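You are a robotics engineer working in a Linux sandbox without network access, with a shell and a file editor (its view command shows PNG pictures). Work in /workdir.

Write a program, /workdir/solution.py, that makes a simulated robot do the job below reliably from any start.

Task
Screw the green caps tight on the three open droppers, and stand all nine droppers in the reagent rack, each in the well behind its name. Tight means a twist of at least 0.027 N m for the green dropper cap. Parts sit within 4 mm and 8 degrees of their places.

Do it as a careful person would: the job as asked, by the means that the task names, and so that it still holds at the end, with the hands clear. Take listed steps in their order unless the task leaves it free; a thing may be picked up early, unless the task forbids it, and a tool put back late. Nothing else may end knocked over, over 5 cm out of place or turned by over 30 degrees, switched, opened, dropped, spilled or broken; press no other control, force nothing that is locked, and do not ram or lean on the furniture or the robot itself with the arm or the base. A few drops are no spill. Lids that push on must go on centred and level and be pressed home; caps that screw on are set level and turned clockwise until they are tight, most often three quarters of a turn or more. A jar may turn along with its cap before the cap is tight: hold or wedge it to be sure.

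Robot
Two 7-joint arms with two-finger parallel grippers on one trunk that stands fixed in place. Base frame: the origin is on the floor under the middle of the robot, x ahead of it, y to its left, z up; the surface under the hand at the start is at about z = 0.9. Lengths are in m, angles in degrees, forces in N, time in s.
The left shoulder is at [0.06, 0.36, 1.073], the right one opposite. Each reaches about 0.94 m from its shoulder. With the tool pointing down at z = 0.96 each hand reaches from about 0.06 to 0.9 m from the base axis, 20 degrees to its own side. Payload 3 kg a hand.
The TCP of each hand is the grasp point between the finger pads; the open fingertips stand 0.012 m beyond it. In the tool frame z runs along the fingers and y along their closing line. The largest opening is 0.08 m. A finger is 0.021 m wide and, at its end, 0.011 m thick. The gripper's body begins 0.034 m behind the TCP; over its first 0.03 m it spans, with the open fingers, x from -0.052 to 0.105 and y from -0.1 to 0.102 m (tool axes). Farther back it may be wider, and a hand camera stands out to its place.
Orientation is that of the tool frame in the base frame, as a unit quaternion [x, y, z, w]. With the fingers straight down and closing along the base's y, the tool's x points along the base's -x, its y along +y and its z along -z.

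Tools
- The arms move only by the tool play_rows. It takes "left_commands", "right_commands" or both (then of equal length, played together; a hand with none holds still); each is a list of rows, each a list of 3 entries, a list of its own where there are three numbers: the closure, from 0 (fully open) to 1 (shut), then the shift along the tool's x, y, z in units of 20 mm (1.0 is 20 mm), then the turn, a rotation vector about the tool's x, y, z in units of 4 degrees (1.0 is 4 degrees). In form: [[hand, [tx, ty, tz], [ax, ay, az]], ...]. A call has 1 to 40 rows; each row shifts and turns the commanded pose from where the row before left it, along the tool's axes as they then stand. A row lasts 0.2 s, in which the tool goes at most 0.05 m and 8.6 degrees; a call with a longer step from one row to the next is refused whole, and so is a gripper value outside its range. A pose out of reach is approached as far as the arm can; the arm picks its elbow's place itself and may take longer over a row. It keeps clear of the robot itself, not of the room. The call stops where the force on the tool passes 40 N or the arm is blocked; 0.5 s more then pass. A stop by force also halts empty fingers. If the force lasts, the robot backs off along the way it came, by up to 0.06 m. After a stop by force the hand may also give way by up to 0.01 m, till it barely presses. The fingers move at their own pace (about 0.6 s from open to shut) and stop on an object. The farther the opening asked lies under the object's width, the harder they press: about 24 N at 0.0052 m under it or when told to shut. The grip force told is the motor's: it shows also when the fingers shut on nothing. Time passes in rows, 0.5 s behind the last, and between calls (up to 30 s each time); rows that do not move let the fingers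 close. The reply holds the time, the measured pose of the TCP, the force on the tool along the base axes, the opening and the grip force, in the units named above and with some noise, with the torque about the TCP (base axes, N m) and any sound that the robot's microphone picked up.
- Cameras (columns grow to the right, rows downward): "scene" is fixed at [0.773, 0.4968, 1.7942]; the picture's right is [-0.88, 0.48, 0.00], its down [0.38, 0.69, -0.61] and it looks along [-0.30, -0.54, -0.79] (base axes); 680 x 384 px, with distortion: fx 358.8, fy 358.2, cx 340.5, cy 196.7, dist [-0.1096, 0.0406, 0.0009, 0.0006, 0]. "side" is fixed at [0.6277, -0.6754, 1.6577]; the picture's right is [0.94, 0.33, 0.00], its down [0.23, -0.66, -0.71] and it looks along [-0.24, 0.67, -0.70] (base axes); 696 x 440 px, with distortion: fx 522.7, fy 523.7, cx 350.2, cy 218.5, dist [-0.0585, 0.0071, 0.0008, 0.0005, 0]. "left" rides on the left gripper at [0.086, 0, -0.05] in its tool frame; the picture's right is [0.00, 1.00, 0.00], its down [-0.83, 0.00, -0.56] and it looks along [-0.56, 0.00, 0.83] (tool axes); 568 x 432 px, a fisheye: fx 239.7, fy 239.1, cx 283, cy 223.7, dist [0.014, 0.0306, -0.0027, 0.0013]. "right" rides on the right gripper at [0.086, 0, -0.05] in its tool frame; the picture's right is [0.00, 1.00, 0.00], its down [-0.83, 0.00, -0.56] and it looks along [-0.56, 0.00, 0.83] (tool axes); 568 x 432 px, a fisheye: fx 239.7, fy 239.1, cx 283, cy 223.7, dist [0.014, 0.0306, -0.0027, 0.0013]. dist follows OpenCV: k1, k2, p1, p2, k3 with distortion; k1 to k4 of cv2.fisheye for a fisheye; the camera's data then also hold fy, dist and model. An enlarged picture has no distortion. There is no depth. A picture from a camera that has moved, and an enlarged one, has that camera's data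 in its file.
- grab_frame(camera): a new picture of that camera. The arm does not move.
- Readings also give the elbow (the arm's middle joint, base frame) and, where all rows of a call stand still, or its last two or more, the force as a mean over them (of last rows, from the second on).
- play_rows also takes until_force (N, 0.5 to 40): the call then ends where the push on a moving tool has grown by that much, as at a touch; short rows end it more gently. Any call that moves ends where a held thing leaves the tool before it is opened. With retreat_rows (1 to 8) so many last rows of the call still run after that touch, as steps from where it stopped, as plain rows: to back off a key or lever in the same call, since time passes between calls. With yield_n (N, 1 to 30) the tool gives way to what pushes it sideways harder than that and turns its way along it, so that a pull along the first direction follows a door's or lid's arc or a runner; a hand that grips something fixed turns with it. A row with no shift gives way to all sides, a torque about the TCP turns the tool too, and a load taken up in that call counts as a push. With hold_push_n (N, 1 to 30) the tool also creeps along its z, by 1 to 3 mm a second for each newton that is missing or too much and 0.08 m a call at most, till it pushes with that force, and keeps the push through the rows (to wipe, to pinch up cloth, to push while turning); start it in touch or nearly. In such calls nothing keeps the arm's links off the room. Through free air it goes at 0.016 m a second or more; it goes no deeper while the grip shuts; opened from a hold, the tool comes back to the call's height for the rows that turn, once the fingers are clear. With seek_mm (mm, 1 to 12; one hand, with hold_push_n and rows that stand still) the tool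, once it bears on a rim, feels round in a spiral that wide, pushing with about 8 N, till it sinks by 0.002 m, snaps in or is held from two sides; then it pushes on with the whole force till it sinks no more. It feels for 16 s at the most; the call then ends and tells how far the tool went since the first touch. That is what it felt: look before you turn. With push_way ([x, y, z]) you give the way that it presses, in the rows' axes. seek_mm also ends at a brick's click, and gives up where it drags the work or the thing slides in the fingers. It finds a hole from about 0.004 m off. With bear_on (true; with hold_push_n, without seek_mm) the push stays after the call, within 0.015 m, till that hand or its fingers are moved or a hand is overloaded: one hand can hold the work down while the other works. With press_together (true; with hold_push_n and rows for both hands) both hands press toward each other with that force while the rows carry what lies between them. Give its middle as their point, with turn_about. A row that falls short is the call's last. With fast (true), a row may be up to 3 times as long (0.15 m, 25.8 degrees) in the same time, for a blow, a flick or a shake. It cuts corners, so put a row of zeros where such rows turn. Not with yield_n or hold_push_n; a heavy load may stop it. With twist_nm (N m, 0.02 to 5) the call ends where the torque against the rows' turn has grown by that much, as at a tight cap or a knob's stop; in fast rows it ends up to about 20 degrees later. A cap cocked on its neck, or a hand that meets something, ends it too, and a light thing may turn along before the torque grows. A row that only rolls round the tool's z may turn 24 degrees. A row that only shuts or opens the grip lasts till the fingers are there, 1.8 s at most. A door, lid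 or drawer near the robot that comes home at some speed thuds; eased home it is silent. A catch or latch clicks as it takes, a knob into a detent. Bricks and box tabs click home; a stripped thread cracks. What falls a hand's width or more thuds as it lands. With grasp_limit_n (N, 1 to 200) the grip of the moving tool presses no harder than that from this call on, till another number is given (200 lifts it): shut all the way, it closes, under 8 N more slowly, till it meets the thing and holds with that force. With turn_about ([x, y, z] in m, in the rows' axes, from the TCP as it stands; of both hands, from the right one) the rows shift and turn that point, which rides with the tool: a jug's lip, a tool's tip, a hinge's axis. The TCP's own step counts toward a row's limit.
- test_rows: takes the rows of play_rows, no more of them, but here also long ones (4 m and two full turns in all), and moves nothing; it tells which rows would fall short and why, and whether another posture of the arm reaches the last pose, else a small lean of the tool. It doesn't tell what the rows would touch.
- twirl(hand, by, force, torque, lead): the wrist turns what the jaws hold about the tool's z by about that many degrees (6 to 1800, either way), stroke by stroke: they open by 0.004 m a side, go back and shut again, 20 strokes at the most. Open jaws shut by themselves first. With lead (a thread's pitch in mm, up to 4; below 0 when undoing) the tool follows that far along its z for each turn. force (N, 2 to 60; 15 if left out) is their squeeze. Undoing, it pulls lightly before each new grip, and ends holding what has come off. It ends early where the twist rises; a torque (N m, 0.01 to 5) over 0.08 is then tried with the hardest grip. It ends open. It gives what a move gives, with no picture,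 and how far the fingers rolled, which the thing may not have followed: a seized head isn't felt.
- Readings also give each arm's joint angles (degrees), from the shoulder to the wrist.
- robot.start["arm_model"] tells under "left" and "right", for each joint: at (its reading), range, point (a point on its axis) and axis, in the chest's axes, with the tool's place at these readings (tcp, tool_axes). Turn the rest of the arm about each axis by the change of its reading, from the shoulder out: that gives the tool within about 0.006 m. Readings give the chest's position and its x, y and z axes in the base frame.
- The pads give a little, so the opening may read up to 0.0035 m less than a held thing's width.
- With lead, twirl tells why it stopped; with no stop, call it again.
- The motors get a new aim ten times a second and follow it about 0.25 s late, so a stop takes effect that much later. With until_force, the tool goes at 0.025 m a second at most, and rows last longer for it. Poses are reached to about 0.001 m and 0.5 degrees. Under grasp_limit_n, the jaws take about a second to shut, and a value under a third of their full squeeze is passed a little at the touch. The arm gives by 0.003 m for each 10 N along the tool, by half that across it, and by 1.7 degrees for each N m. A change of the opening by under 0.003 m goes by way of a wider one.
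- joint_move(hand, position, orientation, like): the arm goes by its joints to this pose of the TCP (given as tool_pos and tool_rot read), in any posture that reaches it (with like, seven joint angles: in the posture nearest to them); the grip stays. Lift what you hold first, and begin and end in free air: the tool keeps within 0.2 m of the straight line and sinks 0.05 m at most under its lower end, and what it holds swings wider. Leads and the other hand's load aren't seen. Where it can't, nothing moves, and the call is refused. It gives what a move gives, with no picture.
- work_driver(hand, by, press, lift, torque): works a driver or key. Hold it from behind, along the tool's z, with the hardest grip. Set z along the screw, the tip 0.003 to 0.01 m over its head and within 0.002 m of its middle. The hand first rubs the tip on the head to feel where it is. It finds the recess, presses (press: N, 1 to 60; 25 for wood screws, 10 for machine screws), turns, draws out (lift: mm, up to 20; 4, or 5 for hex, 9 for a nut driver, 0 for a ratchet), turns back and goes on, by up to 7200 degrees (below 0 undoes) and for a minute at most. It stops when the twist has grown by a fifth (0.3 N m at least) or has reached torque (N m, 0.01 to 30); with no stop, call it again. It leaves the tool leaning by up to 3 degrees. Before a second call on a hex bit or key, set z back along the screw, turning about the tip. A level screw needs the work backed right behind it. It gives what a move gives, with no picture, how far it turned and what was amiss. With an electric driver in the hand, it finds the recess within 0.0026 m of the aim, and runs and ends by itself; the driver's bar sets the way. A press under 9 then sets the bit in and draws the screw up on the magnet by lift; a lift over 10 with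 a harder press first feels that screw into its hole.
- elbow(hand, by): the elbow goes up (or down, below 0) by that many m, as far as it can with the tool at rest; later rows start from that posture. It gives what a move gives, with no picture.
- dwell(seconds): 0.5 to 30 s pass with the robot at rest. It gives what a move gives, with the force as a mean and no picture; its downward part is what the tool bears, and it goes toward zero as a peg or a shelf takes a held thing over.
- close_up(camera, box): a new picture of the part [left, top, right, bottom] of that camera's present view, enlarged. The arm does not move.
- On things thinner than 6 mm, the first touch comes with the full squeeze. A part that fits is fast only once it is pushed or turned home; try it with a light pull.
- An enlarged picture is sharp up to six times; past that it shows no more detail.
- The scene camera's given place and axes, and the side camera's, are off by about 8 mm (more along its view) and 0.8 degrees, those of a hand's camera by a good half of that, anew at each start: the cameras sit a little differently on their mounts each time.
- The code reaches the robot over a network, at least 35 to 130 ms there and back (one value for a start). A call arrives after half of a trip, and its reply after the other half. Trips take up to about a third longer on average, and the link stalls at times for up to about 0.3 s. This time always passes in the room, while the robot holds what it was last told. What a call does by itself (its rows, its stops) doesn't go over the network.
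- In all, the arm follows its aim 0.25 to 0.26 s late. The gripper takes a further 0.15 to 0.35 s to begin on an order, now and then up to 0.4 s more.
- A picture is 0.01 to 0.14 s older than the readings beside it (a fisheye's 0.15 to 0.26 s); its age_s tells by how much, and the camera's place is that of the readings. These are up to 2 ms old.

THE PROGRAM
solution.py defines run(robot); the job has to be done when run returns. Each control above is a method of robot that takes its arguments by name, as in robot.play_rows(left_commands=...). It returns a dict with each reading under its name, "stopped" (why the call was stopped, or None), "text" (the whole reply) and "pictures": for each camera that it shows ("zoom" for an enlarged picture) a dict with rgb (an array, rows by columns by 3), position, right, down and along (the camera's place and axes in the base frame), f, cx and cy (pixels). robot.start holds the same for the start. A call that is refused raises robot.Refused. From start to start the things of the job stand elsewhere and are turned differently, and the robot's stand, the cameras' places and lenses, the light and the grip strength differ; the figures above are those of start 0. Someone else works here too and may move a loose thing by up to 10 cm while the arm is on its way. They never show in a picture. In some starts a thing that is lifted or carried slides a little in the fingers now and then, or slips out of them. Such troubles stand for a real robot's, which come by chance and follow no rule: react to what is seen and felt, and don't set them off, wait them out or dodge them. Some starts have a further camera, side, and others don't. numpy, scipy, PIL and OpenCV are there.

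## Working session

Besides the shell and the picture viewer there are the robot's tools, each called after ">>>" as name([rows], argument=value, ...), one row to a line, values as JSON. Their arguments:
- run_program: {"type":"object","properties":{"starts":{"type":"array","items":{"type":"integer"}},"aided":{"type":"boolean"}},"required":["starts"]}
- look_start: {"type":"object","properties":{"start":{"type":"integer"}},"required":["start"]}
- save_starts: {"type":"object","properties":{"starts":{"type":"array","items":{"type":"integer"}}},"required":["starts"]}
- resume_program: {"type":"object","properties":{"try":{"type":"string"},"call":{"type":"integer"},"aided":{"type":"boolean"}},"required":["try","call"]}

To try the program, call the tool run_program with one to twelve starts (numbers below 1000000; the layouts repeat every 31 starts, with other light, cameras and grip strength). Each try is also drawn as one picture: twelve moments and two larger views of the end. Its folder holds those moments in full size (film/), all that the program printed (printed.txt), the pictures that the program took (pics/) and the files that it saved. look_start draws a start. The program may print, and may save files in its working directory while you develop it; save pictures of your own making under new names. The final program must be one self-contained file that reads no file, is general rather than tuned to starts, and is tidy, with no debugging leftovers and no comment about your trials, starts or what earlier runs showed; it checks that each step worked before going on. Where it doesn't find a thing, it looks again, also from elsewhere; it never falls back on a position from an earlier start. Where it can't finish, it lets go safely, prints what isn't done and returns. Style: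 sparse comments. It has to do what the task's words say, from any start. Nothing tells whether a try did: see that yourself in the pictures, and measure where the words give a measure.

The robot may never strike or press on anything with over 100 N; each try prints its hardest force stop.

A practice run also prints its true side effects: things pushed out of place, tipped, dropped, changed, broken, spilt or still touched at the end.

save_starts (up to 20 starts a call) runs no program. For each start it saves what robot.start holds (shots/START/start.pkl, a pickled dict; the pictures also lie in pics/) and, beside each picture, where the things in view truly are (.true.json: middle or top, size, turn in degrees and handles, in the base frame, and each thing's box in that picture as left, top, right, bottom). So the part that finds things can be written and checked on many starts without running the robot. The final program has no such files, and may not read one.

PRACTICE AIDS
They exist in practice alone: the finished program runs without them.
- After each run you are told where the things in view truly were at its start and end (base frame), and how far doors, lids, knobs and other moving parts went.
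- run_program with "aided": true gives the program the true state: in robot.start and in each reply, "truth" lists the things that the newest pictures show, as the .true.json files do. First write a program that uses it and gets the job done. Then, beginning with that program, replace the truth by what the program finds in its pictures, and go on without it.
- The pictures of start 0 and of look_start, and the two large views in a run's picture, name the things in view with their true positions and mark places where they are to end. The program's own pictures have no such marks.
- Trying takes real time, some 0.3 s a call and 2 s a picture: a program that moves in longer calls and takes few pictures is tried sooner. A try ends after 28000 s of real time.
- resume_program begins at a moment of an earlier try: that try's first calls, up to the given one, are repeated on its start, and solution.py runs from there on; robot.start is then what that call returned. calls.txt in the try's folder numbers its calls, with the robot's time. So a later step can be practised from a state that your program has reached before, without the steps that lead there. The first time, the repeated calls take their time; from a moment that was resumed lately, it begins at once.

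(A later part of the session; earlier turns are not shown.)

```bash
cd /workdir; ls; ls src dev runs | head -120; wc -l src/*; cat src/p0*.py src/p1*.py src/p2*.py src/p3*.py
```

```text
dev
pics
runs
shots
solution.py
src
start0
tmp
dev:
base.py
cache.py
e1.py
e10.py
e2.py
e3.py
e4.py
e5.py
e6.py
e7.py
lib.py
mk.py
mont.py
t1.py
t10.py
t11.py
t12.py
t13.py
t14.py
t15.py
t16.py
t2.py
t20.py
t21.py
t22.py
t23.py
t24.py
t25.py
t26.py
t3.py
t4.py
t4a.py
t5.py
t6.py
t7.py
t8.py
t9.py

runs:
003_start0
004_start0
005_start0
006_start0
007_start0
008_start0
009_start0
010_start0
011_start1
011_start12
011_start15
011_start3
012_start0
012_start18
012_start22
012_start27
012_start5
012_start9
013_start0
013_start27
013_start5
014_start10
014_start11
014_start13
014_start14
014_start16
014_start17
014_start2
014_start4
014_start6
014_start7
014_start8

src:
p0_head.py
p1_view.py
p2_calib.py
p3_fit.py
p4_things.py
p5_survey.py
p6_arm.py
p7_room.py
p8_job.py
   10 src/p0_head.py
   94 src/p1_view.py
   73 src/p2_calib.py
   58 src/p3_fit.py
  173 src/p4_things.py
  182 src/p5_survey.py
  168 src/p6_arm.py
   70 src/p7_room.py
  459 src/p8_job.py
 1287 total
"""Caps the three open droppers and stands all nine in the reagent rack."""
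import cv2
import numpy as np
from scipy import ndimage
from scipy.optimize import least_squares, linear_sum_assignment
from scipy.spatial.transform import Rotation

HANDS = ('left', 'right')
TABLE = 0.9
UP = np.array([0.0, 0.0, 1.0])


def unit(v):
    return v / np.linalg.norm(v, axis=-1, keepdims=True)


def at(xy, z):
    return np.array([xy[0], xy[1], z], float)


def heading(degrees):
    return np.array([np.cos(np.radians(degrees)), np.sin(np.radians(degrees))])


def bearing(v):
    return np.degrees(np.arctan2(v[1], v[0]))


def wrap(degrees):
    return (degrees + 180.0) % 360.0 - 180.0


def grid(low, high, step):
    xs, ys = (np.arange(a, b + step / 2, step) for a, b in zip(low, high))
    return np.stack(np.meshgrid(xs, ys, indexing='ij'), -1)


def lifted(xy, z):
    return np.concatenate([xy, np.broadcast_to(z, xy.shape[:-1])[..., None]], -1)


def grey(rgb):
    return rgb.astype(np.float32).mean(-1)


class View:
    """A hand camera's picture. `mount` corrects its given pose: own shift, own turn, base-frame offset."""

    def __init__(self, picture, mount=np.zeros(9)):
        self.picture = picture
        self.rgb = np.asarray(picture['rgb'])
        self.focal = np.array([picture['f'], picture.get('fy', picture['f'])])
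        self.centre = np.array([picture['cx'], picture['cy']]) - 0.5
        self.fisheye = picture['dist'] if picture.get('model') == 'fisheye' else None
        self.place(mount)

    def place(self, mount):
        given = np.array([self.picture[k] for k in ('right', 'down', 'along')], float).T
        given = Rotation.from_matrix(given).as_matrix()
        self.eye = self.picture['position'] + given @ mount[:3] - mount[6:]
        self.axes = given @ Rotation.from_rotvec(mount[3:6]).as_matrix()

    def _bend(self, angle):
        k, a2 = self.fisheye, angle * angle
        return angle * (1 + a2 * (k[0] + a2 * (k[1] + a2 * (k[2] + a2 * k[3]))))

    def project(self, points):
        local = (np.asarray(points, float) - self.eye) @ self.axes
        if self.fisheye is None:
            return local[..., :2] / np.maximum(local[..., 2:], 1e-6) * self.focal + self.centre
        radius = np.linalg.norm(local[..., :2], axis=-1, keepdims=True) + 1e-12
        angle = np.minimum(np.arctan2(radius, local[..., 2:]), 1.6)
        return local[..., :2] / radius * self._bend(angle) * self.focal + self.centre

    def rays(self, pixels):
        flat = (np.asarray(pixels, float) - self.centre) / self.focal
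        if self.fisheye is None:
            return unit(lifted(flat, 1.0)) @ self.axes.T
        radius = np.linalg.norm(flat, axis=-1) + 1e-12
        table = np.linspace(0, 1.6, 800)
        angle = np.interp(radius, self._bend(table), table)
        return lifted(flat * (np.sin(angle) / radius)[..., None], np.cos(angle)) @ self.axes.T

    def on_level(self, pixels, z):
        rays = self.rays(pixels)
        return self.eye + rays * (z - self.eye[2]) / rays[..., 2:]

    def sample(self, image, points):
        pixels = self.project(points).astype(np.float32)
        shape = pixels.shape[:-1]
        count = int(np.prod(shape))
        padded = np.zeros((-(-count // 512) * 512, 2), np.float32)
        padded[:count] = pixels.reshape(-1, 2)
        values = cv2.remap(image, padded.reshape(-1, 512, 2), None, cv2.INTER_LINEAR)
        return values.reshape(len(padded), -1)[:count].reshape(shape + image.shape[2:])

    def shows(self, points):
        """Which points lie in the picture, clear of its rim and of the gripper."""
        pixels = self.project(points)
        flat = (pixels - self.centre) / self.focal
        inside = ((pixels > 2) & (pixels < np.array(self.rgb.shape[1::-1]) - 3)).all(-1)
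        if self.fisheye is None:
            return inside & ((np.asarray(points) - self.eye) @ self.axes[:, 2] > 0)
        return inside & (np.linalg.norm(flat, axis=-1) < 1.13) & (flat[..., 1] < 0.25)


AREA = (np.array([0.22, -0.60]), np.array([1.0, 0.62]))


def band_pass(image, fine, coarse):
    return cv2.GaussianBlur(image, (0, 0), fine) - cv2.GaussianBlur(image, (0, 0), coarse)


def peak_offset(scores, index):
    """Sub-cell place of a maximum."""
    place = np.array(index, float)
    for axis, step in enumerate(np.eye(scores.ndim, dtype=int)):
        if 0 < index[axis] < scores.shape[axis] - 1:
            low, mid, high = (scores[tuple(index + k * step)] for k in (-1, 0, 1))
            if 2 * mid - low - high > 1e-9:
                place[axis] += (high - low) / (2 * (2 * mid - low - high))
    return place


def summit(scores):
    return np.array(np.unravel_index(np.argmax(scores), scores.shape))


def counter_matches(views, search):
    """Pixels of two views that show the same spot of the counter's pattern."""
    cells = lifted(grid(*AREA, 0.001), TABLE)
    half, plans = 16, []
    for view in views:
        seen = view.shows(cells) & (np.linalg.norm(cells[..., :2] - view.eye[:2], axis=-1) < 0.27)
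        size = 2 * (half + search) + 1
        seen = cv2.erode(seen.astype(np.uint8), np.ones((size, size), np.uint8), borderValue=0)
        pattern = band_pass(np.log(view.sample(grey(view.rgb), cells) + 10), 0.8, 2.5)
        plans.append((np.clip(pattern, -0.08, 0.08), seen[::30, ::30] > 0))
    matches = []
    for a, (first, seen_a) in enumerate(plans):
        for b, (second, seen_b) in enumerate(plans[:a]):
            spots, wide = [], half + search
            for i, j in np.argwhere(seen_a & seen_b) * 30:
                scores = cv2.matchTemplate(second[i - wide:i + wide + 1, j - wide:j + wide + 1],
                                           first[i - half:i + half + 1, j - half:j + half + 1],
                                           cv2.TM_CCOEFF_NORMED)
                best = summit(scores)
                if scores.max() > 0.45 and (scores > 0.7 * scores.max()).sum() < 16 and max(abs(best - search)) < search:
                    spots.append([cells[i, j], cells[i, j] + at(peak_offset(scores, best) - search, 0) * 0.001])
            if spots:
                spots = np.array(spots)
                matches.append((views[a], views[a].project(spots[:, 0]), views[b], views[b].project(spots[:, 1])))
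    return matches


def calibrate(views, tools):
    """Finds how the camera really sits, so that its views of the counter agree. `tools` are the tool's poses."""
    terms = np.vstack([np.hstack([np.eye(3)[:, :2], axes]) for _, axes in tools])
    offsets = np.concatenate([view.picture['position'] - tool[0] for view, tool in zip(views, tools)])
    offset = at(np.linalg.lstsq(terms, offsets, rcond=None)[0], 0)
    mount = np.zeros(6)

    def misfit(trial):
        for view in views:
            view.place(np.r_[trial, offset])
        gaps = [(a.on_level(p, TABLE) - b.on_level(q, TABLE))[:, :2].ravel() for a, p, b, q in matches]
        return np.concatenate(gaps + [trial * np.repeat([0.03, 0.01], 3)]) * 1000

    for search in (24, 4):
        matches = counter_matches(views, search)
        if sum(len(match[1]) for match in matches) < 30:
            return None
        for scale in (2.0, 0.3):
            mount = least_squares(misfit, mount, loss='cauchy', f_scale=scale, x_scale=0.005).x
        gaps = misfit(mount)
    print('DBG calib', len(gaps) // 2, np.median(abs(gaps)).round(3), (mount * np.repeat([1000, 57.3], 3)).round(2))
    return np.r_[mount, offset] if np.median(abs(gaps)) < 0.6 else None


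def outline(view, shape, base, axis):
    """Short strokes along the edges that a round thing shows to the view."""
    to_eye = view.eye - base
    height = to_eye @ axis
    distance = np.linalg.norm(to_eye - height * axis)
    front = (to_eye - height * axis) / distance
    along = np.linspace(0, 1, 12)
    strokes = []
    for kind, *numbers in shape:
        if kind == 'side':
            r0, h0, r1, h1 = numbers
            radii, heights = r0 + (r1 - r0) * along, h0 + (h1 - h0) * along
            angles = np.arccos(np.clip((radii + (r1 - r0) / (h1 - h0) * (height - heights)) / distance, -1, 1))
            strokes += [(radii, heights, angles), (radii, heights, -angles)]
        else:
            middle = 0 if kind == 'near' else np.pi
            strokes += [(numbers[0] + 0 * along, numbers[1] + 0 * along, middle + 0.75 * (along + part))
                        for part in (-1.5, -0.5, 0.5)]
    radii, heights, angles = (np.array(part)[..., None] for part in zip(*strokes))
    return base + heights * axis + radii * (np.cos(angles) * front + np.sin(angles) * np.cross(axis, front))


def slopes(view, blur):
    image = cv2.GaussianBlur(np.log(view.rgb.astype(np.float32) + 20), (0, 0), blur)
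    return [cv2.Sobel(image, cv2.CV_32F, *order) * (blur * 0.31) for order in ((1, 0), (0, 1))]


def edge_strength(view, gradients, strokes, moved):
    """How sharply the picture changes across each of the moved strokes."""
    tangents = unit(np.gradient(view.project(strokes), axis=-2))
    across = (view.sample(gradients[0], moved) * tangents[..., 1:] - view.sample(gradients[1], moved) * tangents[..., :1])
    return np.linalg.norm(across.mean(-2), axis=-1)


def fit(views, shape, base, axis, shifts, tilts=(), middle=0.0):
    """Moves a shape onto the edges in the pictures, by these shifts and these tilts about the height `middle` at most."""
    freedoms = np.array([[*shift, 0, 0, 0] for shift in shifts] + [[0, 0, 0, *tilt] for tilt in tilts])
    lever = 0.7 * max(abs(stroke[2] - middle) for stroke in shape)
    spans = np.linalg.norm(freedoms[:, :3], axis=1) + lever * np.linalg.norm(freedoms[:, 3:], axis=1)
    step = 0.0007 if len(freedoms) < 3 else 0.0011
    counts = np.ceil(spans / step).astype(int)
    freedoms = freedoms / counts[:, None]
    for stage in range(4):
        trials = np.stack(np.meshgrid(*[np.arange(-n, n + 1) for n in counts]), -1).reshape(-1, len(counts)) @ freedoms
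        pivot, strengths = base + middle * axis, []
        for view in views:
            strokes = outline(view, shape, base, axis)
            moved = strokes + trials[:, None, None, :3] + np.cross(trials[:, None, None, 3:], strokes - pivot)
            blur = max(1.0, 0.55 * step * view.focal[0] / np.linalg.norm(pivot - view.eye))
            strengths.append(edge_strength(view, slopes(view, blur), strokes, moved))
        scores = np.sqrt(np.concatenate(strengths, 1)).mean(1)
        best = trials[np.argmax(scores)]
        axis = Rotation.from_rotvec(best[3:]).apply(axis)
        base = pivot + best[:3] - middle * axis
        freedoms, step, counts = freedoms / 2.2, step / 2.2, np.full(len(counts), 3 if len(counts) < 4 else 2)
    return base, axis, scores.max()
```

```bash
cd /workdir; cat src/p4*.py src/p5*.py
```

```text
NAMES = {'THIOSULFATE': 'green', 'ALKALINITY DYE': 'green', 'ACID TITRANT': 'green',
         'DPD BUFFER': 'yellow', 'DPD DYE': 'yellow', 'PHENOL RED': 'red',
         'CALCIUM BUFFER': 'blue', 'CALCIUM DYE': 'blue', 'EDTA TITRANT': 'blue'}
HUES = {'green': (-0.68, 0.74, -0.06), 'yellow': (0.47, 0.34, -0.81),
        'blue': (-0.68, -0.04, 0.73), 'red': (0.82, -0.39, -0.42)}
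BODY_RADIUS, CAP_RADIUS, RIM_HEIGHT = 0.0135, 0.0106, 0.0583
BODY = [('side', BODY_RADIUS, 0.008, BODY_RADIUS, 0.038), ('side', 0.012, 0.040, 0.012, 0.048),
        ('near', BODY_RADIUS, 0.0411), ('near', BODY_RADIUS, 0.0078)]
NECK = [('side', 0.0079, 0.059, 0.0079, 0.065), ('side', 0.0033, 0.0735, 0.0024, 0.0785),
        ('near', 0.008, 0.0599), ('far', 0.008, 0.066), ('far', 0.002, 0.0802)]
LETTER_WIDTHS = {'I': 12, 'M': 56, 'E': 32, 'F': 31, 'L': 32, 'T': 37, 'A': 46, 'Y': 46, ' ': 12}


def cap_shape(rim):
    return [('side', CAP_RADIUS, rim + 0.002, CAP_RADIUS, rim + 0.024),
            ('near', CAP_RADIUS, rim + 0.0003), ('far', 0.0103, rim + 0.0263)]


def chroma(tones):
    return tones - tones.mean(-1, keepdims=True)


def has_hue(tones, colour):
    along = chroma(tones) @ np.float32(HUES[colour])
    return (along > 0.3) & (along > 0.95 * np.linalg.norm(chroma(tones), axis=-1))


def lettering(text, width, height=None):
    """The text as it would be printed, dark on light."""
    parts = []
    for letter in text:
        canvas = np.zeros((120, 120), np.uint8)
        cv2.putText(canvas, '-' if letter == ' ' else letter, (10, 100), cv2.FONT_HERSHEY_SIMPLEX, 3, 255, 9)
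        x, y, w, h = cv2.boundingRect(canvas)
        glyph = cv2.resize(canvas[y:y + h, x:x + w], (LETTER_WIDTHS.get(letter, 42), 81)) * (letter != ' ')
        parts.append(np.pad(glyph, ((0, 0), (2 if letter in 'AYT' else 7 if letter == 'I' else 5,) * 2)))
    line = np.hstack(parts)[:, 4:-4].astype(np.float32)
    line = cv2.resize(line, (width, height or round(width * 81 / line.shape[1])), interpolation=cv2.INTER_AREA)
    return -band_pass(np.pad(line, 12), 1.0, 5)[10:-10, 10:-10]


def likeness(rgb, prints):
    image = band_pass(np.log(grey(rgb) + 10), 0.7, 5)
    return max(cv2.matchTemplate(image, print_, cv2.TM_CCOEFF_NORMED).max() for print_ in prints)


class Thing:
    """A loose 'cap', an 'open' dropper or a 'capped' one."""
    # shape, height, radius, height of the grip, radius there
    KINDS = {'cap': (cap_shape(0), 0.027, CAP_RADIUS, 0.021, CAP_RADIUS),
             'open': (BODY + NECK, 0.081, BODY_RADIUS, 0.071, 0.007),
             'capped': (BODY + cap_shape(RIM_HEIGHT), 0.085, BODY_RADIUS, 0.078, CAP_RADIUS)}

    def __init__(self, kind, colour, base, axis=UP):
        self.colour, self.base, self.axis = colour, base, axis
        self.name, self.side, self.tight, self.score = None, 0.0, colour != 'green', 0.0
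        self.become(kind)

    def become(self, kind):
        self.kind = kind
        self.shape, self.height, self.radius, self.grip_height, self.grip_radius = self.KINDS[kind]

    def __str__(self):
        noun = 'cap' if self.kind == 'cap' else f'{self.kind} dropper'
        return f'{(self.name or self.colour).lower()} {noun} at ({self.base[0]:.3f}, {self.base[1]:.3f})'

    @property
    def standing(self):
        return self.axis[2] > 0.7

    def point(self, height):
        return self.base + height * self.axis

    def distance(self, xy):
        """From its axis, as seen from above."""
        span = self.height * self.axis[:2]
        share = np.clip((xy - self.base[:2]) @ span / (span @ span + 1e-9), 0, 1)
        return np.linalg.norm(xy - self.base[:2] - share[..., None] * span, axis=-1)

    def locate(self, views, within=0.005):
        self.base, _, self.score = fit(views, self.shape, self.base, self.axis, [(within, 0, 0), (0, within, 0)])

    def coloured(self, view):
        """How much of the cap's place shows the cap's colour."""
        spots = self.point(self.height - 0.0135) + 0.007 * (np.indices((3, 3, 3)).reshape(3, -1).T - 1) / 1.5
        tones = np.log(view.sample(view.rgb, spots) + 8.0) - np.median(np.log(view.rgb[::4, ::4] + 8.0), (0, 1))
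        return has_hue(tones, self.colour).mean()

    def surface(self, heights, azimuths):
        rings = BODY_RADIUS * heading(azimuths).T
        return self.base + lifted(np.broadcast_to(rings, (len(heights),) + rings.shape), heights[:, None])

    def read(self, view, names):
        """The name that the label shows to this view, if it is beyond doubt."""
        facing = bearing(view.eye - self.base)
        label = view.sample(view.rgb, self.surface(np.arange(0.0365, 0.0245, -0.00015), facing + np.arange(-85, 85, 0.637)))
        scores = sorted((likeness(label, [lettering(name, width) for width in (134, 137, 140, 143)]), name) for name in names)
        print('DBG read', [(round(float(s), 2), n) for s, n in scores])
        return scores[-1][1] if scores[-1][0] > max([0.55] + [score + 0.17 for score, _ in scores[:-1]]) else None

    def label_side(self, views):
        """The azimuth of the label's coloured band, and how well that fits the views."""
        azimuths = np.arange(0, 360, 4.0)
        marks, weights = np.zeros(len(azimuths)), np.zeros(len(azimuths))
        for view in views:
            weight = np.maximum(heading(azimuths).T @ unit((view.eye - self.base)[:2]) - 0.4, 0)
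            band, paper = (np.log(view.sample(view.rgb, self.surface(np.array(heights), azimuths)) + 8.0)
                           for heights in ((0.0352, 0.0372, 0.0392), (0.009, 0.014, 0.028)))
            tint = chroma(band.mean(0) - paper.mean(0)) @ np.float32(HUES[self.colour])
            marks += weight * np.clip(tint, 0, 0.25)
            weights += weight
        marks /= weights + 0.2
        within = abs(wrap(azimuths - azimuths[:, None])) < 70
        fits = ndimage.gaussian_filter1d(within @ marks / within.sum(1) - ~within @ marks / (~within).sum(1), 3, mode='wrap')
        return azimuths[np.argmax(fits)], fits.max()


class Rack:
    """The rack's own x points from the names to their wells."""
    TOP, SIZE = 0.93, np.array([0.132, 0.292])
    WELLS = np.array([(0.042, 0.057 * (2 - k)) for k in range(5)] + [(-0.020, 0.057 * (1.5 - k)) for k in range(4)])
    LABEL, LABEL_SIZE = np.array([-0.0323, 0]), np.array([0.0194, 0.0526])

    def __init__(self, centre, angle):
        self.centre, self.angle = centre, angle
        self.names = None

    def points(self, local, turn=0.0):
        angle = self.angle + turn
        return lifted(self.centre + local @ np.array([heading(angle), heading(angle + 90)]), self.TOP)

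    def covers(self, xy, margin):
        local = (xy - self.centre) @ np.array([heading(self.angle), heading(self.angle + 90)]).T
        return (abs(local) < self.SIZE / 2 + margin).all(-1)

    def register(self, views, step, reach, turns):
        """Moves the rack onto its white labels in the pictures; tells how well they match."""
        local = grid(-self.SIZE / 2 - reach, self.SIZE / 2 + reach, step)
        edge = round(reach / step)
        offsets = local[edge:-edge, edge:-edge, None] - self.WELLS - self.LABEL
        model = np.clip((self.LABEL_SIZE / 2 - abs(offsets)) / step + 0.5, 0, 1).prod(-1).sum(-1).astype(np.float32)
        scores = []
        for turn in turns:
            points = self.points(local, turn)
            plans = [np.where(view.shows(points), view.sample(view.rgb, points).min(-1), np.nan) for view in views]
            plan = median(np.array(plans, np.float32))
            low, high = np.nanpercentile(plan, (35, 92)) if np.isfinite(plan).any() else (0, 0)
            plan = np.nan_to_num(np.clip((plan - low) / (high - low + 1) * 2 - 0.5, 0, 1), nan=0.2).astype(np.float32)
            scores.append(cv2.matchTemplate(band_pass(plan, 1, 5), band_pass(model, 1, 5), cv2.TM_CCOEFF_NORMED))
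        scores = np.array(scores)
        index, *shift = peak_offset(scores, summit(scores))
        self.angle += np.interp(index, np.arange(len(turns)), turns)
        self.centre = self.points((np.array(shift) - edge) * step)[:2]
        return scores.max()

    def well(self, name):
        return self.points(self.WELLS[self.names.index(name)])

    def read(self, view, index):
        """How well each name matches the label before this well."""
        local = self.WELLS[index] + self.LABEL - grid((-0.0115, -0.028), (0.0115, 0.028), 0.0003)
        label = view.sample(view.rgb, self.points(local))
        scores = []
        for name in NAMES:
            words = name.split()
            lines = [label] if len(words) == 1 else [label[:45], label[-45:]]
            sizes = [[(min(round(len(word) * height * aspect), 160), height) for height in (13, 15, 17, 19)
                      for aspect in (0.88, 0.94, 1.0, 1.06, 1.12)] for word in words]
            scores.append(np.mean([likeness(line, [lettering(word, *size) for size in options])
                                   for line, word, options in zip(lines, words, sizes)]))
        return scores


CELL = 0.002
CELLS = grid(*AREA, CELL)


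def blur(image, sigma):
    return cv2.GaussianBlur(image.astype(np.float32), (0, 0), sigma)


def local_mean(image, weights, sigma):
    def smooth(part):
        small = cv2.resize(part.astype(np.float32), None, fx=0.25, fy=0.25, interpolation=cv2.INTER_AREA)
        return cv2.resize(blur(small, sigma / 4), part.shape[1::-1])
    return smooth(np.nan_to_num(image) * weights[..., None]) / (smooth(weights)[..., None] + 1e-4)


def median(stack):
    """The median along the first axis of all that isn't NaN."""
    count = (~np.isnan(stack)).sum(0, keepdims=True)
    ordered = np.sort(stack, 0)
    return sum(np.take_along_axis(ordered, k, 0)[0] for k in ((count - 1) // 2, count // 2)) / 2


def cell_of(xy):
    index = np.clip(np.round((np.asarray(xy)[..., :2] - AREA[0]) / CELL), 0, np.array(CELLS.shape[:2]) - 1).astype(int)
    return index[..., 0], index[..., 1]


def peaks(image, least, apart):
    tops = (image == ndimage.maximum_filter(image, int(2 * apart / CELL) + 1)) & (image > least)
    labels, count = ndimage.label(tops, np.ones((3, 3)))
    return [AREA[0] + CELL * np.array(c) for c in ndimage.center_of_mass(tops, labels, range(1, count + 1))]


def large(mask, area):
    labels = ndimage.label(mask)[0]
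    return mask & (np.bincount(labels.ravel())[labels] * CELL ** 2 > area)


def distance_to(mask):
    return ndimage.distance_transform_edt(~mask) * CELL if mask.any() else np.ones(mask.shape)


class Survey:
    """What many views tell together: where the counter is bare, and what stands on it."""

    def __init__(self, views):
        self.views = views
        ground = lifted(CELLS, TABLE)
        self.seen = np.array([view.shows(ground) & (np.linalg.norm(CELLS - view.eye[:2], axis=-1) < 0.55) for view in views])
        self.tones = np.array([blur(np.log(view.sample(blur(view.rgb, 0.5), ground) + 8), 0.8) for view in views])
        self.tones[~self.seen] = np.nan
        for tones, seen in zip(self.tones, self.seen):
            tones -= np.median(tones[seen][::7], 0)
        for _ in range(2):
            plan = median(self.tones)
            for tones, seen in zip(self.tones, self.seen):
                tones -= np.median((tones - plan)[seen][::7], 0)
                tones -= local_mean(tones - plan, abs(tones - plan).max(-1) < 0.15, 20)
        self.plan = plan = np.nan_to_num(median(self.tones))
        change = np.array([blur(np.minimum(abs(c.mean(-1)) + 2 * abs(chroma(c)).max(-1), 0.4), 0.7)
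                           for c in np.nan_to_num(self.tones - plan)])
        count = self.seen.sum(0)
        flat = (((change < 0.07) & self.seen).sum(0) > 0.35 * count) & (count >= 3) & (abs(chroma(plan)).max(-1) < 0.12)
        light = (plan - local_mean(plan, flat & (abs(plan.mean(-1)) < 0.25), 40)).mean(-1)
        self.paper = ndimage.binary_fill_holes(large(flat & (light > 0.25), 0.01))
        self.ground = flat & (light > -0.45) & ((light < 0.16) | (distance_to(self.paper) < 0.007))
        self.ground = ndimage.binary_opening(self.ground, iterations=2)
        self.filled = np.where(self.ground, np.clip((change - 0.05) / 0.1, 0, 1), 1)
        self.hues = {colour: has_hue(np.nan_to_num(self.tones), colour) for colour in HUES}
        self.dark = distance_to(large(ndimage.binary_opening(light < -0.5, iterations=3), 0.002)) < 0.01
        self.dark = ndimage.binary_fill_holes(self.dark)
        self.broad = large(distance_to(distance_to(self.ground) > 0.026) < 0.028, 0.012)
        self.telling = self.seen & ~self.broad
        self.taken = np.zeros_like(self.broad)

    def count(self, marks, z):
        """Sums what the views have marked on the counter along their rays through the level z."""
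        total = 0
        for view, mark in zip(self.views, marks):
            scale = (view.eye[2] - TABLE) / (view.eye[2] - z)
            i, j = (view.eye[:2] - AREA[0]) / CELL * (1 - scale)
            total = total + cv2.warpAffine(mark.astype(np.float32), np.array([[scale, 0, j], [0, scale, i]]),
                                           mark.shape[1::-1], flags=cv2.INTER_LINEAR | cv2.WARP_INVERSE_MAP)
        return total

    def hue_share(self, colour, z):
        return self.count(self.hues[colour], z) / np.maximum(self.count(self.seen, z), 3)

    def solid_share(self, z):
        rays = self.count(self.telling, z)
        return (self.count(self.filled * self.telling, z) + 0.69 * np.maximum(3 - rays, 0)) / np.maximum(rays, 3)

    def explain(self, thing):
        """Rays that meet a known thing tell nothing of others."""
        self.taken |= thing.distance(CELLS) < 0.02
        for view, telling in zip(self.views, self.telling):
            ball = thing.radius * 1.25 * unit(np.indices((3, 3, 2)).reshape(3, -1).T - [1, 1, 0.5])
            points = np.vstack([thing.point(height) + ball for height in (0.004, thing.height - 0.006)])
            shadow = view.eye + (points - view.eye) * (view.eye[2] - TABLE) / (view.eye[2] - points[:, 2:])
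            corners = cv2.convexHull(((shadow[:, :2] - AREA[0]) / CELL)[:, ::-1].round().astype(np.int32))
            cv2.fillConvexPoly(telling.view(np.uint8), corners, 0)

    def nearest(self, point, count):
        views = [view for view in self.views if view.shows(point + np.outer([-0.04, 0.04], UP)).all()]
        return sorted(views, key=lambda view: np.linalg.norm(view.eye - point))[:count]

    def heights(self):
        levels = np.arange(TABLE + 0.005, 1.09, 0.005)
        sums = np.cumsum([self.solid_share(z) - 0.68 for z in levels], 0)
        heights = np.where((sums.max(0) > 0.3) | self.broad, levels[sums.argmax(0)], TABLE)
        heights[self.taken] = TABLE
        # What is dark, or off the counter's near edge, stops the rays without being tall.
        tall = (heights > 1.04) & (distance_to(self.dark) > 0.015) & (CELLS[..., 0] > AREA[0][0] + 0.13)
        tall = ndimage.binary_opening(tall, iterations=4)
        return np.where(distance_to(tall) < 0.008, heights, np.minimum(heights, 0.996))

    def rack(self):
        blue = ndimage.binary_closing(self.hue_share('blue', Rack.TOP) > 0.4, iterations=8)
        labels, count = ndimage.label(large(blue, 0.012))
        best, best_score = None, 0.35
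        for label in range(1, count + 1):
            centre, sides, angle = cv2.minAreaRect(CELLS[labels == label].astype(np.float32))
            views = self.nearest(at(centre, Rack.TOP), 3)
            for flip in (0, 180) if views else ():
                rack = Rack(np.array(centre), angle + 90 * (sides[0] > sides[1]) + flip)
                score = rack.register(views, 0.002, 0.04, np.arange(-10, 11, 2))
                if score > best_score:
                    best, best_score = rack, score
                    rack.register(views, 0.001, 0.005, np.arange(-2, 2.1, 0.5))
        return best

    def candidates(self, kind, colour, marks, least):
        for xy in peaks(marks, least, 0.015):
            thing = Thing(kind, colour, at(xy, TABLE + 0.001 * self.paper[cell_of(xy)]))
            views = self.nearest(thing.point(0.04), 6)
            if len(views) > 2:
                thing.locate(views)
                thing.score *= marks[cell_of(xy)]
                yield thing

    def coloured(self, kind, colour, wanted):
        marks = blur(self.hue_share(colour, 0.913 if kind == 'cap' else 0.972), 2) * ~self.broad
        found = sorted(self.candidates(kind, colour, marks, 0.6), key=lambda thing: -thing.score)
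        return [thing for thing in found if thing.score > 0.4][:max(wanted, 0)]

    def open_droppers(self, wanted):
        body = blur(np.mean([self.solid_share(z) for z in (0.92, 0.935, 0.95, 0.96)], 0), 2.5)
        above = blur(self.solid_share(0.99), 4)
        found = list(self.candidates('open', 'green', body * ~(self.broad | self.dark | self.taken), 0.75)) if wanted > 0 else []
        for thing in found:
            around = body[cell_of(thing.base[:2] + 0.026 * heading(np.arange(0, 360, 10)).T)]
            band = thing.label_side(self.nearest(thing.point(0.04), 12))[1]
            thing.dbg = (thing.score, above[cell_of(thing.base)], band, np.median(around))
            thing.score += (2 * min(band, 0.05) - 0.4 * max(above[cell_of(thing.base)] - 0.4, 0)
                            - 0.5 * max(np.median(around) - 0.5, 0))
        self.dbg = sorted(found, key=lambda thing: -thing.score)
        return sorted((thing for thing in found if thing.score > 0.35), key=lambda thing: -thing.score)[:wanted]

    def hole_depth(self, well):
        """How much darker than the rack's top a well looks; nothing like it when a dropper stands there."""
        circle = lifted(heading(np.arange(0, 360, 15)).T, 0.0)
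        depths = [np.log(np.median(view.sample(view.rgb[..., 2].copy(), well + 0.0175 * circle)) + 8.0)
                  - np.log(np.percentile(view.sample(view.rgb.max(-1), well + 0.009 * circle), 80) + 8.0)
                  for view in self.nearest(well, 4)]
        return np.median(depths) if depths else 0.0

    def things(self, racked):
        """The caps and droppers on the counter, given the names of those in the rack."""
        wanted = {colour: sum(NAMES[name] == colour for name in NAMES if name not in racked) for colour in HUES}
        found = [thing for colour in HUES for thing in self.coloured('capped', colour, wanted[colour])]
        uncapped = wanted['green'] - sum(thing.colour == 'green' for thing in found)
        found += self.coloured('cap', 'green', uncapped)
        for thing in found:
            self.explain(thing)
        for thing in self.open_droppers(uncapped):
            self.explain(thing)
            found.append(thing)
        for thing in found:
            thing.side = thing.label_side(self.nearest(thing.point(0.04), 12))[0]
        return found
```

```bash
cd /workdir; cat src/p6*.py src/p7*.py
```

```text
class Trouble(Exception):
    """A step did not work out; the robot makes safe and looks again."""


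def attitude(yaw, pitch):
    """Tool axes: the camera lies opposite `yaw`, and the fingers lean toward it by `pitch`."""
    return (Rotation.from_euler('ZY', [yaw, -pitch], degrees=True) * Rotation.from_quat([0, 1, 0, 0])).as_matrix()


def ease(count):
    steps = np.minimum(np.minimum(np.arange(1, count + 1), np.arange(count, 0, -1)) - 0.5, 2)
    return np.cumsum(steps) / steps.sum()


class Arm:
    REACH, WRIST, FLANGE, OPENING = 0.706, 0.088, 0.207, 0.08

    def __init__(self, link, hand):
        self.link, self.hand = link, hand
        self.side = 1 if hand == 'left' else -1
        self.shoulder = np.add(link.reading['chest position'], link.robot.start['arm_model'][hand]['point'][0])
        self.mount = np.zeros(9)
        self.closure = 0.0

    def read(self, name):
        return self.link.reading[f'{self.hand}_{name}']

    @property
    def position(self):
        return np.array(self.read('tool_pos'), float)

    @property
    def axes(self):
        return Rotation.from_quat(self.read('tool_rot')).as_matrix()

    @property
    def yaw(self):
        return bearing(self.axes[:, 1]) - 90

    @property
    def pitch(self):
        return np.degrees(np.arctan2(self.axes[:2, 2] @ heading(self.yaw), -self.axes[2, 2]))

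    @property
    def width(self):
        return self.read('gripper_width')

    def roll(self, position, yaw):
        """The wrist's turn, counted through the range that it has."""
        middle = -45 * self.side
        return middle + wrap(yaw - bearing(position[:2] - self.shoulder[:2]) - middle)

    def yaw_for(self, position, roll):
        return bearing(position[:2] - self.shoulder[:2]) + roll

    def slack(self, position, yaw, pitch=0.0):
        """By how many metres the pose is within reach."""
        axes = attitude(yaw, pitch)
        back = (self.shoulder - position) @ axes + [0, 0, self.FLANGE]
        span = np.hypot(back[2], np.hypot(*back[:2]) - self.WRIST)
        turns = (bearing(back), self.roll(position, yaw))
        return min(self.REACH - span, *((150 - abs(wrap(turn + 45 * self.side))) * 0.001 for turn in turns))

    def path(self, position, yaw, pitch, shares):
        start, here = self.position, (self.roll(self.position, self.yaw), self.pitch)
        there = (self.roll(position, yaw), pitch)
        for share in shares:
            point = start + share * (position - start)
            roll, lean = np.add(here, share * np.subtract(there, here))
            yield point, attitude(self.yaw_for(point, roll), lean)

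    def rows_needed(self, position, yaw, pitch, step, turn):
        swing = abs(self.roll(position, yaw) - self.roll(self.position, self.yaw))
        swing += abs(wrap(self.yaw_for(position, 0) - self.yaw_for(self.position, 0)))
        return max(np.linalg.norm(position - self.position) / step, np.hypot(swing, pitch - self.pitch) / turn)

    def rows(self, poses):
        rows, point, axes = [], self.position, self.axes
        for next_point, next_axes in poses:
            turn = Rotation.from_matrix(axes.T @ next_axes).as_rotvec(degrees=True)
            rows.append(self.row((next_point - point) @ axes, turn))
            point, axes = next_point, next_axes
        return rows

    def row(self, shift=(0, 0, 0), turn=(0, 0, 0)):
        return [self.closure, [float(v) / 0.02 for v in shift], [float(v) / 4 for v in turn]]

    def play(self, rows, **options):
        return self.link.call('play_rows', **{self.hand + '_commands': rows}, **options)

    def shift(self, offset, step=0.02, **options):
        """A straight move that keeps the tool's axes; tells why it was stopped, if it was."""
        count = int(np.clip(np.ceil(np.linalg.norm(offset) / step), 1, 39))
        return self.play([self.row(np.asarray(offset) @ self.axes / count)] * count + [self.row()], **options)['stopped']

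    def settle(self, position, yaw, pitch, tolerance=0.001):
        """Trims the pose till it is as asked."""
        for _ in range(6):
            miss = np.linalg.norm(position - self.position)
            skew = np.hypot(wrap(yaw - self.yaw), np.degrees(Rotation.from_matrix(self.axes.T @ attitude(self.yaw, pitch)).magnitude()))
            if miss < tolerance and skew < 1.0:
                return
            count = int(max(miss / 0.01, skew / 5)) + 1
            rows = self.rows(self.path(position, yaw, pitch, np.arange(1, count + 1) / count))
            if self.play(rows + [self.row()] * 2)['stopped']:
                break
        print('DBG settle', tolerance, (position - self.position).round(4), round(skew, 2))
        if np.linalg.norm(position - self.position) > tolerance + 0.002:
            raise Trouble(f'the {self.hand} hand does not reach its place')

    def lower(self, z, step=0.005, force=3.0):
        """Goes straight down to z; tells whether it met something on the way."""
        return self.position[2] > z and bool(self.shift(UP * (z - self.position[2]), step, until_force=force))

    def open_to(self, width):
        self.closure = float(np.clip(1 - width / self.OPENING, 0, 1))
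        self.play([self.row()])

    def view(self):
        return View(self.link.call('grab_frame', camera=self.hand)['pictures'][self.hand], self.mount)

    def eye(self):
        """Where the camera points now, without taking a picture."""
        picture = dict(self.link.robot.start['pictures'][self.hand])
        start = self.link.robot.start
        turn = self.axes @ Rotation.from_quat(start[self.hand + '_tool_rot']).as_matrix().T
        picture['position'] = self.position + turn @ np.subtract(picture['position'], start[self.hand + '_tool_pos'])
        picture.update({name: turn @ picture[name] for name in ('right', 'down', 'along')})
        return View(picture, self.mount)

    def zoom(self, point, radius):
        """An enlarged picture of a ball round the point."""
        eye = self.eye()
        half = max(eye.focal[0] * radius / np.linalg.norm(point - eye.eye), 36)
        size = np.array(eye.rgb.shape[1::-1])
        middle = np.clip(eye.project(point), half, size - half)
        box = [int(v) for v in (*(middle - half), *(middle + half))]
        return View(self.link.call('close_up', camera=self.hand, box=box)['pictures']['zoom'], self.mount)


class Link:
    """The robot's controls and its latest readings."""

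    def __init__(self, robot):
        self.robot, self.reading = robot, robot.start
        self.arms = [Arm(self, hand) for hand in HANDS]

    def call(self, name, **arguments):
        try:
            reply = getattr(self.robot, name)(**arguments)
        except self.robot.Refused as refusal:
            raise Trouble(f'{name} was refused: {refusal}') from None
        if 'left_tool_pos' in reply:
            self.reading = reply
        return reply

    def move(self, goals, step=0.06, turn=15.0):
        """Free moves of one or both arms, {arm: (position, yaw, pitch)}."""
        count = int(np.ceil(max(arm.rows_needed(*goal, step, turn) for arm, goal in goals.items()))) + 2
        rows = {arm.hand + '_commands': arm.rows(arm.path(*goal, ease(count))) + [arm.row()] * 2
                for arm, goal in goals.items()}
        for first in range(0, count, 38):
            last = first + (40 if first + 38 >= count else 38)
            reply = self.call('play_rows', fast=True, **{name: part[first:last] for name, part in rows.items()})
            if reply['stopped']:
                raise Trouble(f'a move was stopped: {reply["stopped"]}')


def gripper_points(opening):
    """Points that fill the gripper, in the tool's axes."""
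    half = opening / 2
    boxes = [((-0.0105, half, -0.008), (0.0105, half + 0.015, 0.011)),
             ((-0.0105, half, -0.02), (0.0105, half + 0.021, -0.008)),
             ((-0.0105, half, -0.034), (0.0105, half + 0.026, -0.02)),
             ((-0.021, 0, -0.05), (0.021, 0.103, -0.034)), ((-0.028, 0, -0.10), (0.028, 0.103, -0.05)),
             ((-0.053, 0, -0.10), (-0.03, 0.016, -0.046)), ((0.074, 0, -0.10), (0.111, 0.025, -0.05)),
             ((0.03, 0, -0.10), (0.074, 0.025, -0.075)), ((-0.045, 0, -0.17), (0.045, 0.045, -0.10))]
    points = np.vstack([np.stack(np.meshgrid(*[np.linspace(a, b, int((b - a) / 0.012) + 2) for a, b in zip(*box)]), -1)
                        .reshape(-1, 3) for box in boxes])
    return np.vstack([points, points * [1, -1, 1]])


class Room:
    """What stands where, and where a hand fits in between."""

    def __init__(self, survey, rack, things):
        self.rack, self.things = rack, things
        self.clutter = survey.heights()
        self.clutter[rack.covers(CELLS, 0.025)] = TABLE
        self.clutter[rack.covers(CELLS, 0.002)] = Rack.TOP
        self.bare = (survey.ground & ~survey.paper) | survey.taken & (distance_to(survey.paper) > 0.03)
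        self.bare = ~large(~self.bare, 0.0004) & (self.clutter == TABLE)

    def heights(self, without=()):
        heights = self.clutter.copy()
        for thing in self.things:
            if thing not in without:
                top = thing.point(thing.height)[2] + (0 if thing.standing else thing.radius)
                heights = np.where(thing.distance(CELLS) < thing.radius + 0.001, np.maximum(heights, top), heights)
        return heights

    def clearance(self, centre, without):
        """A function that tells how far points near the centre are from all obstacles."""
        step, reach = 0.003, 0.2
        cells = grid(centre[:2] - reach, centre[:2] + reach, step)
        solid = self.heights(without)[cell_of(cells)][..., None] > np.arange(TABLE + step / 2, 1.14, step)
        field = (ndimage.distance_transform_edt(~solid) - ndimage.distance_transform_edt(solid)) * step - step / 2
        origin = at(cells[0, 0], TABLE + step / 2)
        return lambda points: ndimage.map_coordinates(field, ((points - origin) / step).T, order=1, mode='nearest')

    def safe_height(self, start, end, hang, without=()):
        """The TCP's height at which the hand, and what hangs below it, pass over everything on the way."""
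        span = end[:2] - start[:2]
        share = np.clip((CELLS - start[:2]) @ span / (span @ span + 1e-9), 0, 1)
        distance, heights = np.linalg.norm(CELLS - start[:2] - share[..., None] * span, axis=-1), self.heights(without)
        return max(heights[distance < 0.06].max() + hang + 0.016, heights[distance < 0.125].max() - 0.015)

    def poses(self, arms, point, opening, hang, without, pitches=(0,), least=0.003):
        """The ways (arm, yaw, pitch, clearance) in which a hand can come down to the point and rise again."""
        clearance, cloud = self.clearance(point, without), gripper_points(opening)
        top = at(point, max(self.safe_height(point, point, hang, without), 0.99 + hang))
        found = []
        for arm in arms:
            for yaw in np.arange(-180, 180, 7.5):
                for pitch in pitches:
                    if min(arm.slack(point, yaw, pitch), arm.slack(top, yaw, pitch)) > 0.006:
                        points = point + cloud @ attitude(yaw, pitch).T
                        room = min(clearance(points).min(), points[:, 2].min() - TABLE + 0.008)
                        if room > least:
                            found.append((arm, yaw, pitch, room))
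        return found

    def free_cells(self, gap, without):
        """Bare counter that keeps the gap from all else, and on which a hand can turn."""
        heights = self.heights(without)
        return (distance_to(~self.bare) > 0.03) & (distance_to(heights > Rack.TOP - 0.01) > gap) & (distance_to(heights > 1.0) > 0.125)
```

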